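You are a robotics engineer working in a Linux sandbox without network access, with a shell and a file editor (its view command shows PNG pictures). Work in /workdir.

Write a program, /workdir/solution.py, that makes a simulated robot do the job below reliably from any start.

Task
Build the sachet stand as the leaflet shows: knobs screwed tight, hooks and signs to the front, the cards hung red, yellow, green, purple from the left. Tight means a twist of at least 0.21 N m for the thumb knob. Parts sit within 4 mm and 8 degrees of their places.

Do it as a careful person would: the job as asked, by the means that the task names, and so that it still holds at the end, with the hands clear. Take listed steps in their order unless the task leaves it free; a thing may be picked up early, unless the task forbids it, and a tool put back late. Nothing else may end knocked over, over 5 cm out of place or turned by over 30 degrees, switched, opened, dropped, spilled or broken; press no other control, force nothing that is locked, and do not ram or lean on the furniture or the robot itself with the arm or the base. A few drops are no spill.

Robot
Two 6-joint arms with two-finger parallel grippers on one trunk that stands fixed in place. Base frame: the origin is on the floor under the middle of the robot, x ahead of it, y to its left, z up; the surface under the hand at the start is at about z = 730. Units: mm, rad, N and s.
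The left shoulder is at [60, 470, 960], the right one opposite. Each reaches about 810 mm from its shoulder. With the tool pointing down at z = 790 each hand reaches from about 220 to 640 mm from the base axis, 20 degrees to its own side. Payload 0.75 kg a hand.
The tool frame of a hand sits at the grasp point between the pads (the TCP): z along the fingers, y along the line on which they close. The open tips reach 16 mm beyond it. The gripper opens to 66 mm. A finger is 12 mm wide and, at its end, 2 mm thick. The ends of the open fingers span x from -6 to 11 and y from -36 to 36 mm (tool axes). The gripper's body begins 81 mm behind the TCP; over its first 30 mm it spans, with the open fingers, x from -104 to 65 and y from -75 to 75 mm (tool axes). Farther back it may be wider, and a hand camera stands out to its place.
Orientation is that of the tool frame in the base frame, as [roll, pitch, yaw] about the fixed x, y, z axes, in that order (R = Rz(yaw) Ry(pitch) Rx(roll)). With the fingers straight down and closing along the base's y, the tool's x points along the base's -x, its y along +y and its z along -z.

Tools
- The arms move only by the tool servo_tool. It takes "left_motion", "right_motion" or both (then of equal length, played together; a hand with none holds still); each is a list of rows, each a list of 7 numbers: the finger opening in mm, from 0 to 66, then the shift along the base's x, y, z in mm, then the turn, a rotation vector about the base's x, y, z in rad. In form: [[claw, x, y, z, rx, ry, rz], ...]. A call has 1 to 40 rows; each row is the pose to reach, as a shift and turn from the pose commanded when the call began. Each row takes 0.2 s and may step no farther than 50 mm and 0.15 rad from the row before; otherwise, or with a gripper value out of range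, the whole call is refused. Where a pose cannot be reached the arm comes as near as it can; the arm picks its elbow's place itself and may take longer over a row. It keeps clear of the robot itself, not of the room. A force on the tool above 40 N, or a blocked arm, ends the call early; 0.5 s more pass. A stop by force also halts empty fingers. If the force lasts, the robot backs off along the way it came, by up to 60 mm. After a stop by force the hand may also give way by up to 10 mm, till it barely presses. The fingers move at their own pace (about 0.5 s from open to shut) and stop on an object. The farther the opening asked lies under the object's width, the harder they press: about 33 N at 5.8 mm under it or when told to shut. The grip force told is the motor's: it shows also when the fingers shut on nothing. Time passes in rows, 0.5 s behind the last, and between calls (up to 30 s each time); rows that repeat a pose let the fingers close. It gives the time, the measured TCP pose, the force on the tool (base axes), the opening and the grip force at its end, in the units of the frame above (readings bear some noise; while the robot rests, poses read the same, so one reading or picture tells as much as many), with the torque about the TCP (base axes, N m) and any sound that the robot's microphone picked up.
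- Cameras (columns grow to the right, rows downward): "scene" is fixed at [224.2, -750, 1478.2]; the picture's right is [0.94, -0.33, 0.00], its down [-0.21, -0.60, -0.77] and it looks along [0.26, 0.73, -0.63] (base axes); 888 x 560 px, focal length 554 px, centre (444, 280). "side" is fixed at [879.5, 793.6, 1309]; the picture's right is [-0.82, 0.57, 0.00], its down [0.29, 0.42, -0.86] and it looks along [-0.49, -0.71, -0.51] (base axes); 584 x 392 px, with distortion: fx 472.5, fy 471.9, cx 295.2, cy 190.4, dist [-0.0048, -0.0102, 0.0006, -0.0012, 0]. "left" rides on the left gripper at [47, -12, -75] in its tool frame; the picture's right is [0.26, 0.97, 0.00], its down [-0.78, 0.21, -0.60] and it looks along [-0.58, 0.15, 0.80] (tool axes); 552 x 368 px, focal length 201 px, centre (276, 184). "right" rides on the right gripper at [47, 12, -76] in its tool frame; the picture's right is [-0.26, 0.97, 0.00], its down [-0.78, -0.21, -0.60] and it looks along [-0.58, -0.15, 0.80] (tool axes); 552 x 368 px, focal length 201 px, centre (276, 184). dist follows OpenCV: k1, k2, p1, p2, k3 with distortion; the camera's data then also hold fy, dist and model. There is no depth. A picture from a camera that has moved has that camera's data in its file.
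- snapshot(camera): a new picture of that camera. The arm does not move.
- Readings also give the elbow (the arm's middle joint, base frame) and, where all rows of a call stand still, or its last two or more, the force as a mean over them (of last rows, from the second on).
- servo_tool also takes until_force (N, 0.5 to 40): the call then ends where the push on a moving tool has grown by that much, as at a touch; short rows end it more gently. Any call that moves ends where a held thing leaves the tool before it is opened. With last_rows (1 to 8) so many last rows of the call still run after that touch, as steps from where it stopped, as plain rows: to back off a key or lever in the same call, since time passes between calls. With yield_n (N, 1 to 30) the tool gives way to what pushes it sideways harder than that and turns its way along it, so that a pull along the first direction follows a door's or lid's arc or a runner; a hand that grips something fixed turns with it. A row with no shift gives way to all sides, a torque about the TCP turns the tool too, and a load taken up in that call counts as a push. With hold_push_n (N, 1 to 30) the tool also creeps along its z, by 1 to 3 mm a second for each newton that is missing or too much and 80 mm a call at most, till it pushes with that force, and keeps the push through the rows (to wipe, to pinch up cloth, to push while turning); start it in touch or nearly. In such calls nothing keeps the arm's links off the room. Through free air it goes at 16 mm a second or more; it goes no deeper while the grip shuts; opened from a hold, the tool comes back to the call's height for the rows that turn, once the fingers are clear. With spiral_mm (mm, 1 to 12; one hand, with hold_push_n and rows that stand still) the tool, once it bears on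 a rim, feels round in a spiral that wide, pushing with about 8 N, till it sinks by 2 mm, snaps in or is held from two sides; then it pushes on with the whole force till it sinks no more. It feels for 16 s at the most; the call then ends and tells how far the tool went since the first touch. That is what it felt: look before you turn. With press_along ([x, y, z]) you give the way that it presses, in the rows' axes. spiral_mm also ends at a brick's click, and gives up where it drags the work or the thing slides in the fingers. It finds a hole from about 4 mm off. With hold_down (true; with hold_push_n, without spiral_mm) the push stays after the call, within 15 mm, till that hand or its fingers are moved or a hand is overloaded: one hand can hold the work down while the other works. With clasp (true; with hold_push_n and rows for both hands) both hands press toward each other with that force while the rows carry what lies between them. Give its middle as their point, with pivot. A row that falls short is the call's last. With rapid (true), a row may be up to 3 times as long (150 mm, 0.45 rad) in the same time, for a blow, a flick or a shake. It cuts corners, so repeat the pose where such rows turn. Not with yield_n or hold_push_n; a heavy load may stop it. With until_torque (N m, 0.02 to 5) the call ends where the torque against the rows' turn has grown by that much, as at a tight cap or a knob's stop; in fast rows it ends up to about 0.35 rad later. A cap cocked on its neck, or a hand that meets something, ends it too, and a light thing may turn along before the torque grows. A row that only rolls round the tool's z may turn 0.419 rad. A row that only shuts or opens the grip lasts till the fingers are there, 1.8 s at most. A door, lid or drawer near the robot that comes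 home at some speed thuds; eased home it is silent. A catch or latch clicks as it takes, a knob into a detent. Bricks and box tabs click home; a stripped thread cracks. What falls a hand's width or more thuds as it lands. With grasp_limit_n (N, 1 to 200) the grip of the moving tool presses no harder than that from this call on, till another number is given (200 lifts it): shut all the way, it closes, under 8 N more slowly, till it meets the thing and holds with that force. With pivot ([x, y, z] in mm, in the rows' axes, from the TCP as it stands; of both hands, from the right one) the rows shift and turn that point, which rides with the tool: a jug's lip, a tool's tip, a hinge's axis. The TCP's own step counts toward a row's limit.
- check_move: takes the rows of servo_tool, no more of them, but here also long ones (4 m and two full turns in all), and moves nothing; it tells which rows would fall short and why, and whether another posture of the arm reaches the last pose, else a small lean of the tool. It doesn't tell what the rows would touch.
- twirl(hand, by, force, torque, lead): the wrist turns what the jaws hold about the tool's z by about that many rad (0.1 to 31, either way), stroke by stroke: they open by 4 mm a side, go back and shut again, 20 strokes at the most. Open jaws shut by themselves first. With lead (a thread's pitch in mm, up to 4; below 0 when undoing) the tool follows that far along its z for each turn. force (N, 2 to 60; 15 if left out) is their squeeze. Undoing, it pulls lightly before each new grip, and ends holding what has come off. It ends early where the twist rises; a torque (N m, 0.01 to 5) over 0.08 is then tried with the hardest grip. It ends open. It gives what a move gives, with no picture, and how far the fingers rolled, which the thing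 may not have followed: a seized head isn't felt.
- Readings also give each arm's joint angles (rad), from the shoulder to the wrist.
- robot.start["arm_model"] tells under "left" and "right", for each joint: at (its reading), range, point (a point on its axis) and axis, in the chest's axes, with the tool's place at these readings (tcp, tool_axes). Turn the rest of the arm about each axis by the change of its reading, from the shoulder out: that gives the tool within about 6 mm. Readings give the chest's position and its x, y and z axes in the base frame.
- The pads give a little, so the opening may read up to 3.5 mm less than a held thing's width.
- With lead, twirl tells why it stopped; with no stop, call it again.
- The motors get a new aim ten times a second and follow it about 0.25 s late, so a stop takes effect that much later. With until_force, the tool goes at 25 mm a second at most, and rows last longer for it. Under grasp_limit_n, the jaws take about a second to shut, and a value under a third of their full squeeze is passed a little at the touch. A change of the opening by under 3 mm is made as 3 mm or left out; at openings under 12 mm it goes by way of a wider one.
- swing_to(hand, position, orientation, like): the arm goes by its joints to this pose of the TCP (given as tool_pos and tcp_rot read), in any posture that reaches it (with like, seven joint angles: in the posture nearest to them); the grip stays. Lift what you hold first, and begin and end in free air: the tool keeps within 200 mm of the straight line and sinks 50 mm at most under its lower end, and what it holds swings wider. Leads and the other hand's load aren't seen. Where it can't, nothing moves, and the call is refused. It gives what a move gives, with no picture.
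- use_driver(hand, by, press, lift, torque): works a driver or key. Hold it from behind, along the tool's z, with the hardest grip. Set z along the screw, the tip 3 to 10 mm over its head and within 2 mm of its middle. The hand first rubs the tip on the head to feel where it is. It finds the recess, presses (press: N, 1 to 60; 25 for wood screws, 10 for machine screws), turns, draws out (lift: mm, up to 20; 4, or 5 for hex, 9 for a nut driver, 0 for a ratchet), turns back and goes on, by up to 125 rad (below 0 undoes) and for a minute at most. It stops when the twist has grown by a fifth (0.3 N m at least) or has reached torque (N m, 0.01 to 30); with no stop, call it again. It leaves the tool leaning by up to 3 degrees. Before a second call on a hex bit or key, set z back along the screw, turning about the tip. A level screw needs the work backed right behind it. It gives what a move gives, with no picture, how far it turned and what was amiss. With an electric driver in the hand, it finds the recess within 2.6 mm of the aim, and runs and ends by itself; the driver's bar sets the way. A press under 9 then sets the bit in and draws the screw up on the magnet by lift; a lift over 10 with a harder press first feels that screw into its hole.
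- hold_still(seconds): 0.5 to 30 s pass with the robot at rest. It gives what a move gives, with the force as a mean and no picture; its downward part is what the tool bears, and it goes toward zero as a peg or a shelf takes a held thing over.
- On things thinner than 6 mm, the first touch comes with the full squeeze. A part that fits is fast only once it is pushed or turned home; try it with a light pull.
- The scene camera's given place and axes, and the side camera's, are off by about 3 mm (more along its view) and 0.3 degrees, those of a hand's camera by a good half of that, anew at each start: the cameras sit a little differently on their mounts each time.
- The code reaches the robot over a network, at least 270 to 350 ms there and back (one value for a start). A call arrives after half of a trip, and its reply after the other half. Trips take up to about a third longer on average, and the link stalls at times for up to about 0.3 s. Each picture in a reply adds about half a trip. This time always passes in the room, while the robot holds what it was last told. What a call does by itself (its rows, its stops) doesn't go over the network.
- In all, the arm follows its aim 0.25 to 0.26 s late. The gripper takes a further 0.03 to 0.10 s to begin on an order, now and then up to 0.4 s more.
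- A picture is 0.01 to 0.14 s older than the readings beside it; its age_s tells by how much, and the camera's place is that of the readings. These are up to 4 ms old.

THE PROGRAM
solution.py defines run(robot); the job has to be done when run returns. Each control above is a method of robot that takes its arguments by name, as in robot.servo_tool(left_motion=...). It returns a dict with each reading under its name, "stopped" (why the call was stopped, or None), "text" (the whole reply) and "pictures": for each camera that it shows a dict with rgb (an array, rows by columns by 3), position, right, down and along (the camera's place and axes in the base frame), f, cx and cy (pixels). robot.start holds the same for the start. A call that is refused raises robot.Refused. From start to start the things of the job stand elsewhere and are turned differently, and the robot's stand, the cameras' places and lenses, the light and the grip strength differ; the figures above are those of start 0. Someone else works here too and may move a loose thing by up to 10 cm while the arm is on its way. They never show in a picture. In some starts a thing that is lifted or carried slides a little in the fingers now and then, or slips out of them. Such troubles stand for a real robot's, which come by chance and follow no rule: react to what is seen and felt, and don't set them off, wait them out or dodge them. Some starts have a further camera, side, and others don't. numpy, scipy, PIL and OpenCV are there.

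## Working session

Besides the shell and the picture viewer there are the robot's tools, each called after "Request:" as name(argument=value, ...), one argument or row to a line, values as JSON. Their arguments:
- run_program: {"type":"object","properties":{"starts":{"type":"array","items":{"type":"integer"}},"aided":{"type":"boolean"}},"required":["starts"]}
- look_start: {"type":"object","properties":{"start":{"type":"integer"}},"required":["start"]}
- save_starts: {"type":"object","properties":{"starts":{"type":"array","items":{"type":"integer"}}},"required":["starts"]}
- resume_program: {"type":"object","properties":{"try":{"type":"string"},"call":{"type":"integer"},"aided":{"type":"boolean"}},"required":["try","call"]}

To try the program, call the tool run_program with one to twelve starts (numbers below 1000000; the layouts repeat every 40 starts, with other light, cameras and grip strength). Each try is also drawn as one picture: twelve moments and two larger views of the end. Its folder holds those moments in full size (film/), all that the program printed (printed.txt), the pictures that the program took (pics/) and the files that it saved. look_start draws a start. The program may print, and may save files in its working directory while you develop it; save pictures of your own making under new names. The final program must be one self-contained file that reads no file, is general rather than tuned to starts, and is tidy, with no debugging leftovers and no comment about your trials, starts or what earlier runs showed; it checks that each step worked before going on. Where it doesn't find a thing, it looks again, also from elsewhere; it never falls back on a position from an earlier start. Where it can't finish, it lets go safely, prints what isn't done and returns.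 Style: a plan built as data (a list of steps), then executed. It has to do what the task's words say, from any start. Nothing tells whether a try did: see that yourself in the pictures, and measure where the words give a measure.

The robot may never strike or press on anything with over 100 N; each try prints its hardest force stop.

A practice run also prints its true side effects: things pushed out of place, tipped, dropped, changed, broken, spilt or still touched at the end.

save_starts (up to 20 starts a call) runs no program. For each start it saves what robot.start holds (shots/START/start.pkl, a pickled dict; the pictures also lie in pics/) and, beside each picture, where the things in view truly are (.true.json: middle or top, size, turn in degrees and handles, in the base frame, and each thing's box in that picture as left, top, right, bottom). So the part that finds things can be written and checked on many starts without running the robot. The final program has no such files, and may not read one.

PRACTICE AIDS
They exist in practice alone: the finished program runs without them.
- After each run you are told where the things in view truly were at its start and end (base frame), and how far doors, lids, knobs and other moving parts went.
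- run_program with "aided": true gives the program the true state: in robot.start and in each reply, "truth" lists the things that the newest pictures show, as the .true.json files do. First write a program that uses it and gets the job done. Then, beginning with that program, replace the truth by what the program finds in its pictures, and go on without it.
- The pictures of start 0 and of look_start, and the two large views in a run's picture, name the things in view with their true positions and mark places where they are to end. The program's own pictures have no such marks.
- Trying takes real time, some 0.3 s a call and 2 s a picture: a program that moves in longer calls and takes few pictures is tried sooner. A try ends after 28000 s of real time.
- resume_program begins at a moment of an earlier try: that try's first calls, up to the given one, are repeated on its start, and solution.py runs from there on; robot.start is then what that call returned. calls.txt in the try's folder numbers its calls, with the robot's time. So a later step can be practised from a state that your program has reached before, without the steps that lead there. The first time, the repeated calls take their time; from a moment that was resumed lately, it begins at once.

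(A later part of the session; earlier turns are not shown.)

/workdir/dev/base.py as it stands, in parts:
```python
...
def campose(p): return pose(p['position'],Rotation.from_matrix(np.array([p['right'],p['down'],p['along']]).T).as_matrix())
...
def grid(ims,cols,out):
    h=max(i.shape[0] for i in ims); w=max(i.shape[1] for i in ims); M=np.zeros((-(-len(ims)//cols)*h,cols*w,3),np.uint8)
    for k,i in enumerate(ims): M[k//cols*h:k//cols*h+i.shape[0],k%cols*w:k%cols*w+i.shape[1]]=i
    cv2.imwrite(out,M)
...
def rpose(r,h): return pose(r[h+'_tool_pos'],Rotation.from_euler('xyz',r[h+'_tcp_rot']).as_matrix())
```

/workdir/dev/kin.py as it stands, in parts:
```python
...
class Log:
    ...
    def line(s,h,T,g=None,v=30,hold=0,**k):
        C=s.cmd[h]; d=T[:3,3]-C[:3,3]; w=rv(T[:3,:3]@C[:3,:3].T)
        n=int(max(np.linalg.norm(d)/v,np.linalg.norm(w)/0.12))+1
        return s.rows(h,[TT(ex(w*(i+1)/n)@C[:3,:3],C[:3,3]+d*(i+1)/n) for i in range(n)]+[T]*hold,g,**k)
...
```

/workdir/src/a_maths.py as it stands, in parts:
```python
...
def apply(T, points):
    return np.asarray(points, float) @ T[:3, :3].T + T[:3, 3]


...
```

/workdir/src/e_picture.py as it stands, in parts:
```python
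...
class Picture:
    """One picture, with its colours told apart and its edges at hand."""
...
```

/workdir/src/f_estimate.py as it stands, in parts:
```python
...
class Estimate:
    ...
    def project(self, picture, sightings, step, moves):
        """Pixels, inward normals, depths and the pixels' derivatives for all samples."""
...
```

View /workdir/v/a.png

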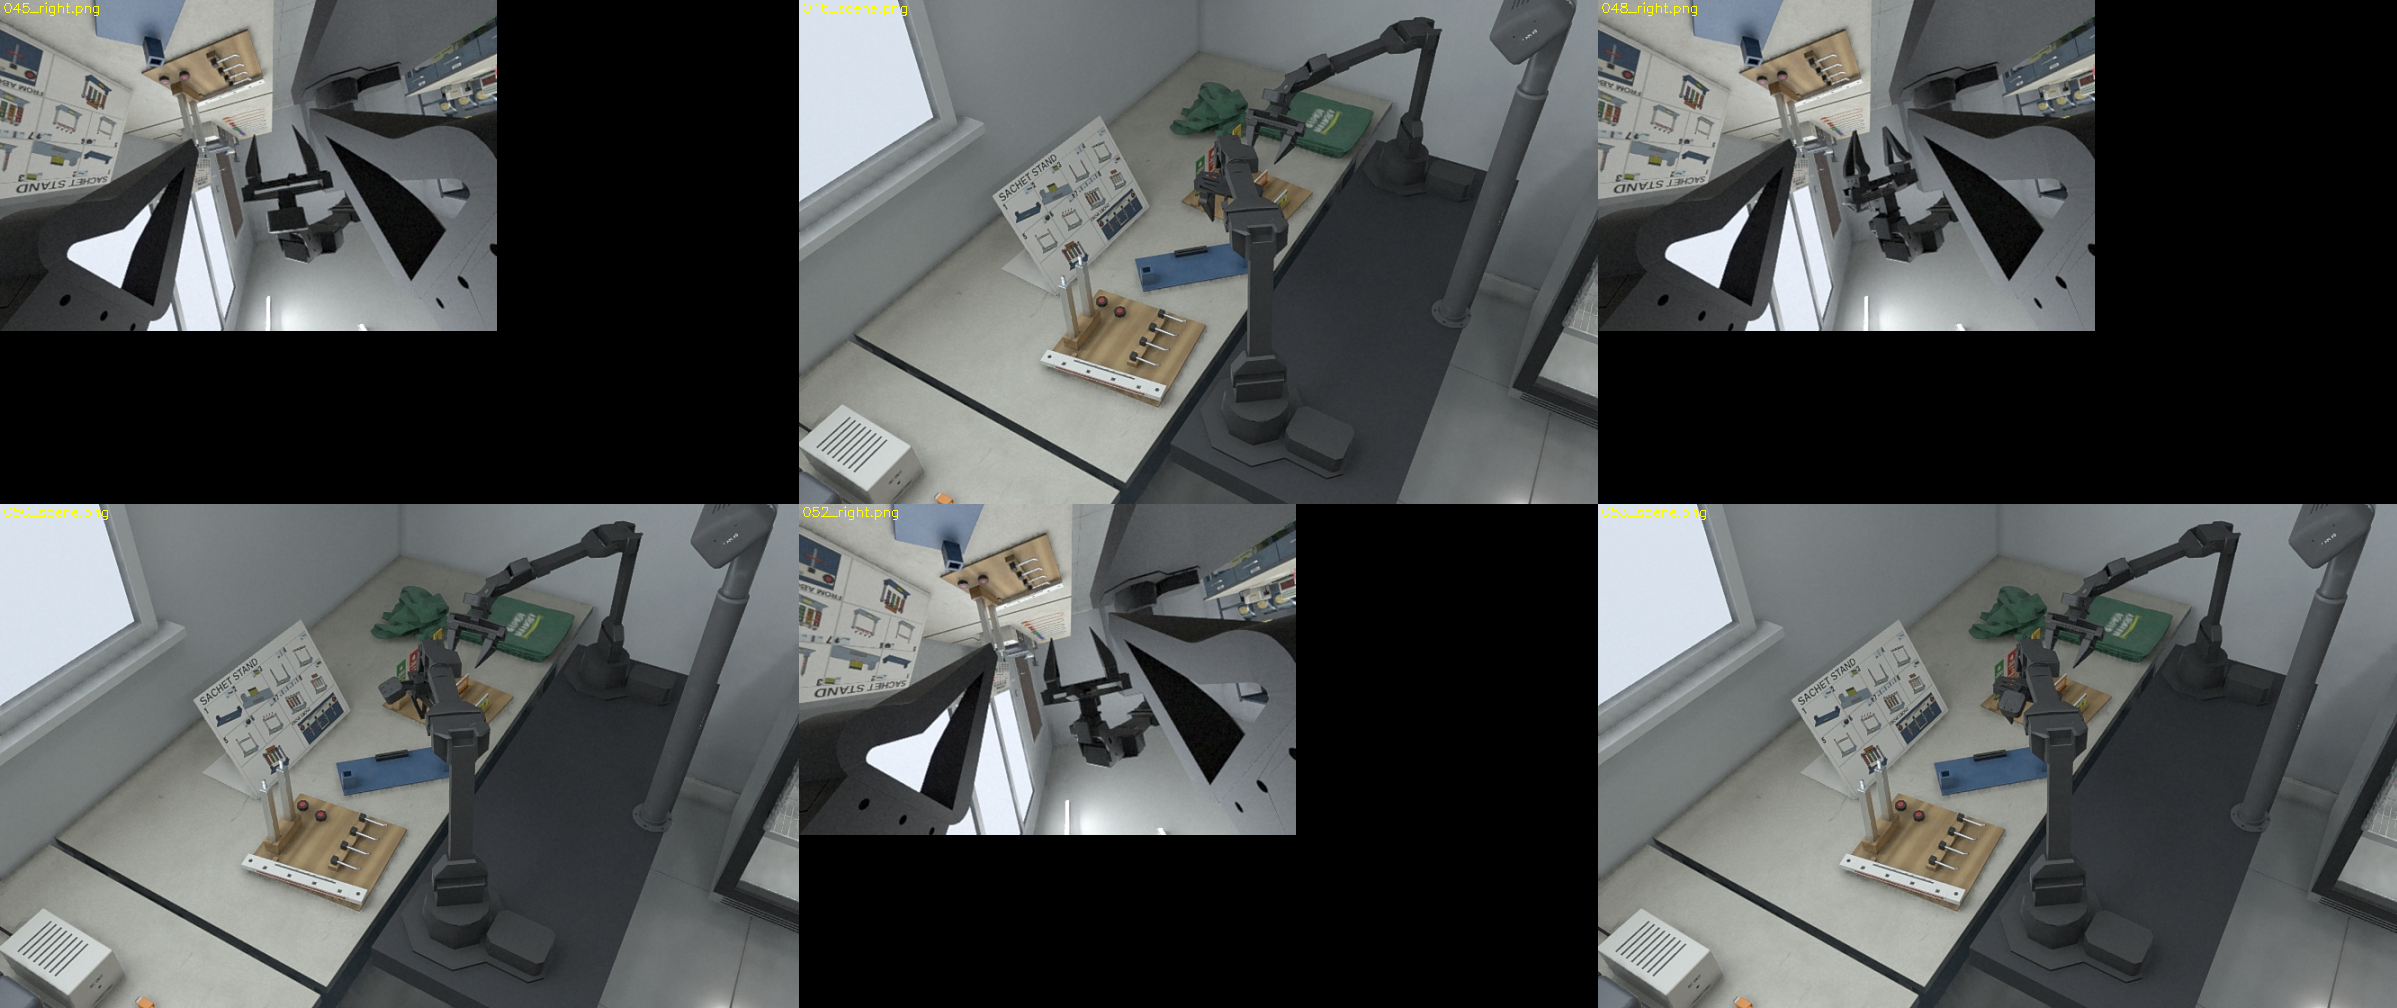

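```bash
cd /workdir; cat > /tmp/c.py <<'E'
exec(open('/workdir/dev/base.py').read())
log=pickle.load(open('runs/007_start33/log.pkl','rb'))
BOX=[((-22,22),(-75,75),(-100,-78)),((30,66),(-32,8),(-105,-72)),((-104,-55),(-23,23),(-128,-81)),((-32,32),(-28,28),(-200,-100)),((-60,0),(-15,15),(-140,-110))]
ims=[]
S=[(k,r) for n,k,r in log if n=='snapshot' and k['camera']=='right'][-5:]
for k,r in S:
    d=r['pictures']['right']; pic=Picture('r',d,np.ones(3)*128); C=campose(d); T=rpose(k['state'],'left'); M=inv(C)@T
    # align on finger tips by eye: none
    K=4; c=pic.project(apply(M,[0,0,-90])); x0,y0=int(c[0]-75),int(c[1]-85)
    im=cv2.resize((255*(d['rgb'][y0:y0+170,x0:x0+150,::-1]/255.)**0.55).astype('uint8'),None,fx=K,fy=K,interpolation=cv2.INTER_CUBIC)
    for b in BOX+[((-3,9),(s*33,s*36),(0,16)) for s in (-1,1)]:
        P=np.array([(x,y,z) for x in b[0] for y in b[1] for z in b[2]],float); px=((pic.project(apply(M,P))-[x0,y0]+.5)*K).astype(int)
        for i in range(8):
            for j in (1,2,4):
                if not i&j: cv2.line(im,tuple(px[i]),tuple(px[i|j]),(0,255,0),1)
    ims.append(cv2.resize(im,None,fx=.7,fy=.7,interpolation=cv2.INTER_AREA)); print(inv(M)[:3,3])
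grid(ims,5,'v/a.png')
E
python3 /tmp/c.py
```

```text
[  -8.93 -323.49  -36.54]
[-235.29 -220.42  -35.56]
[-321.07    9.67  -36.36]
[ 219.36 -234.03  -44.82]
[320.28 -11.8  -49.49]
```

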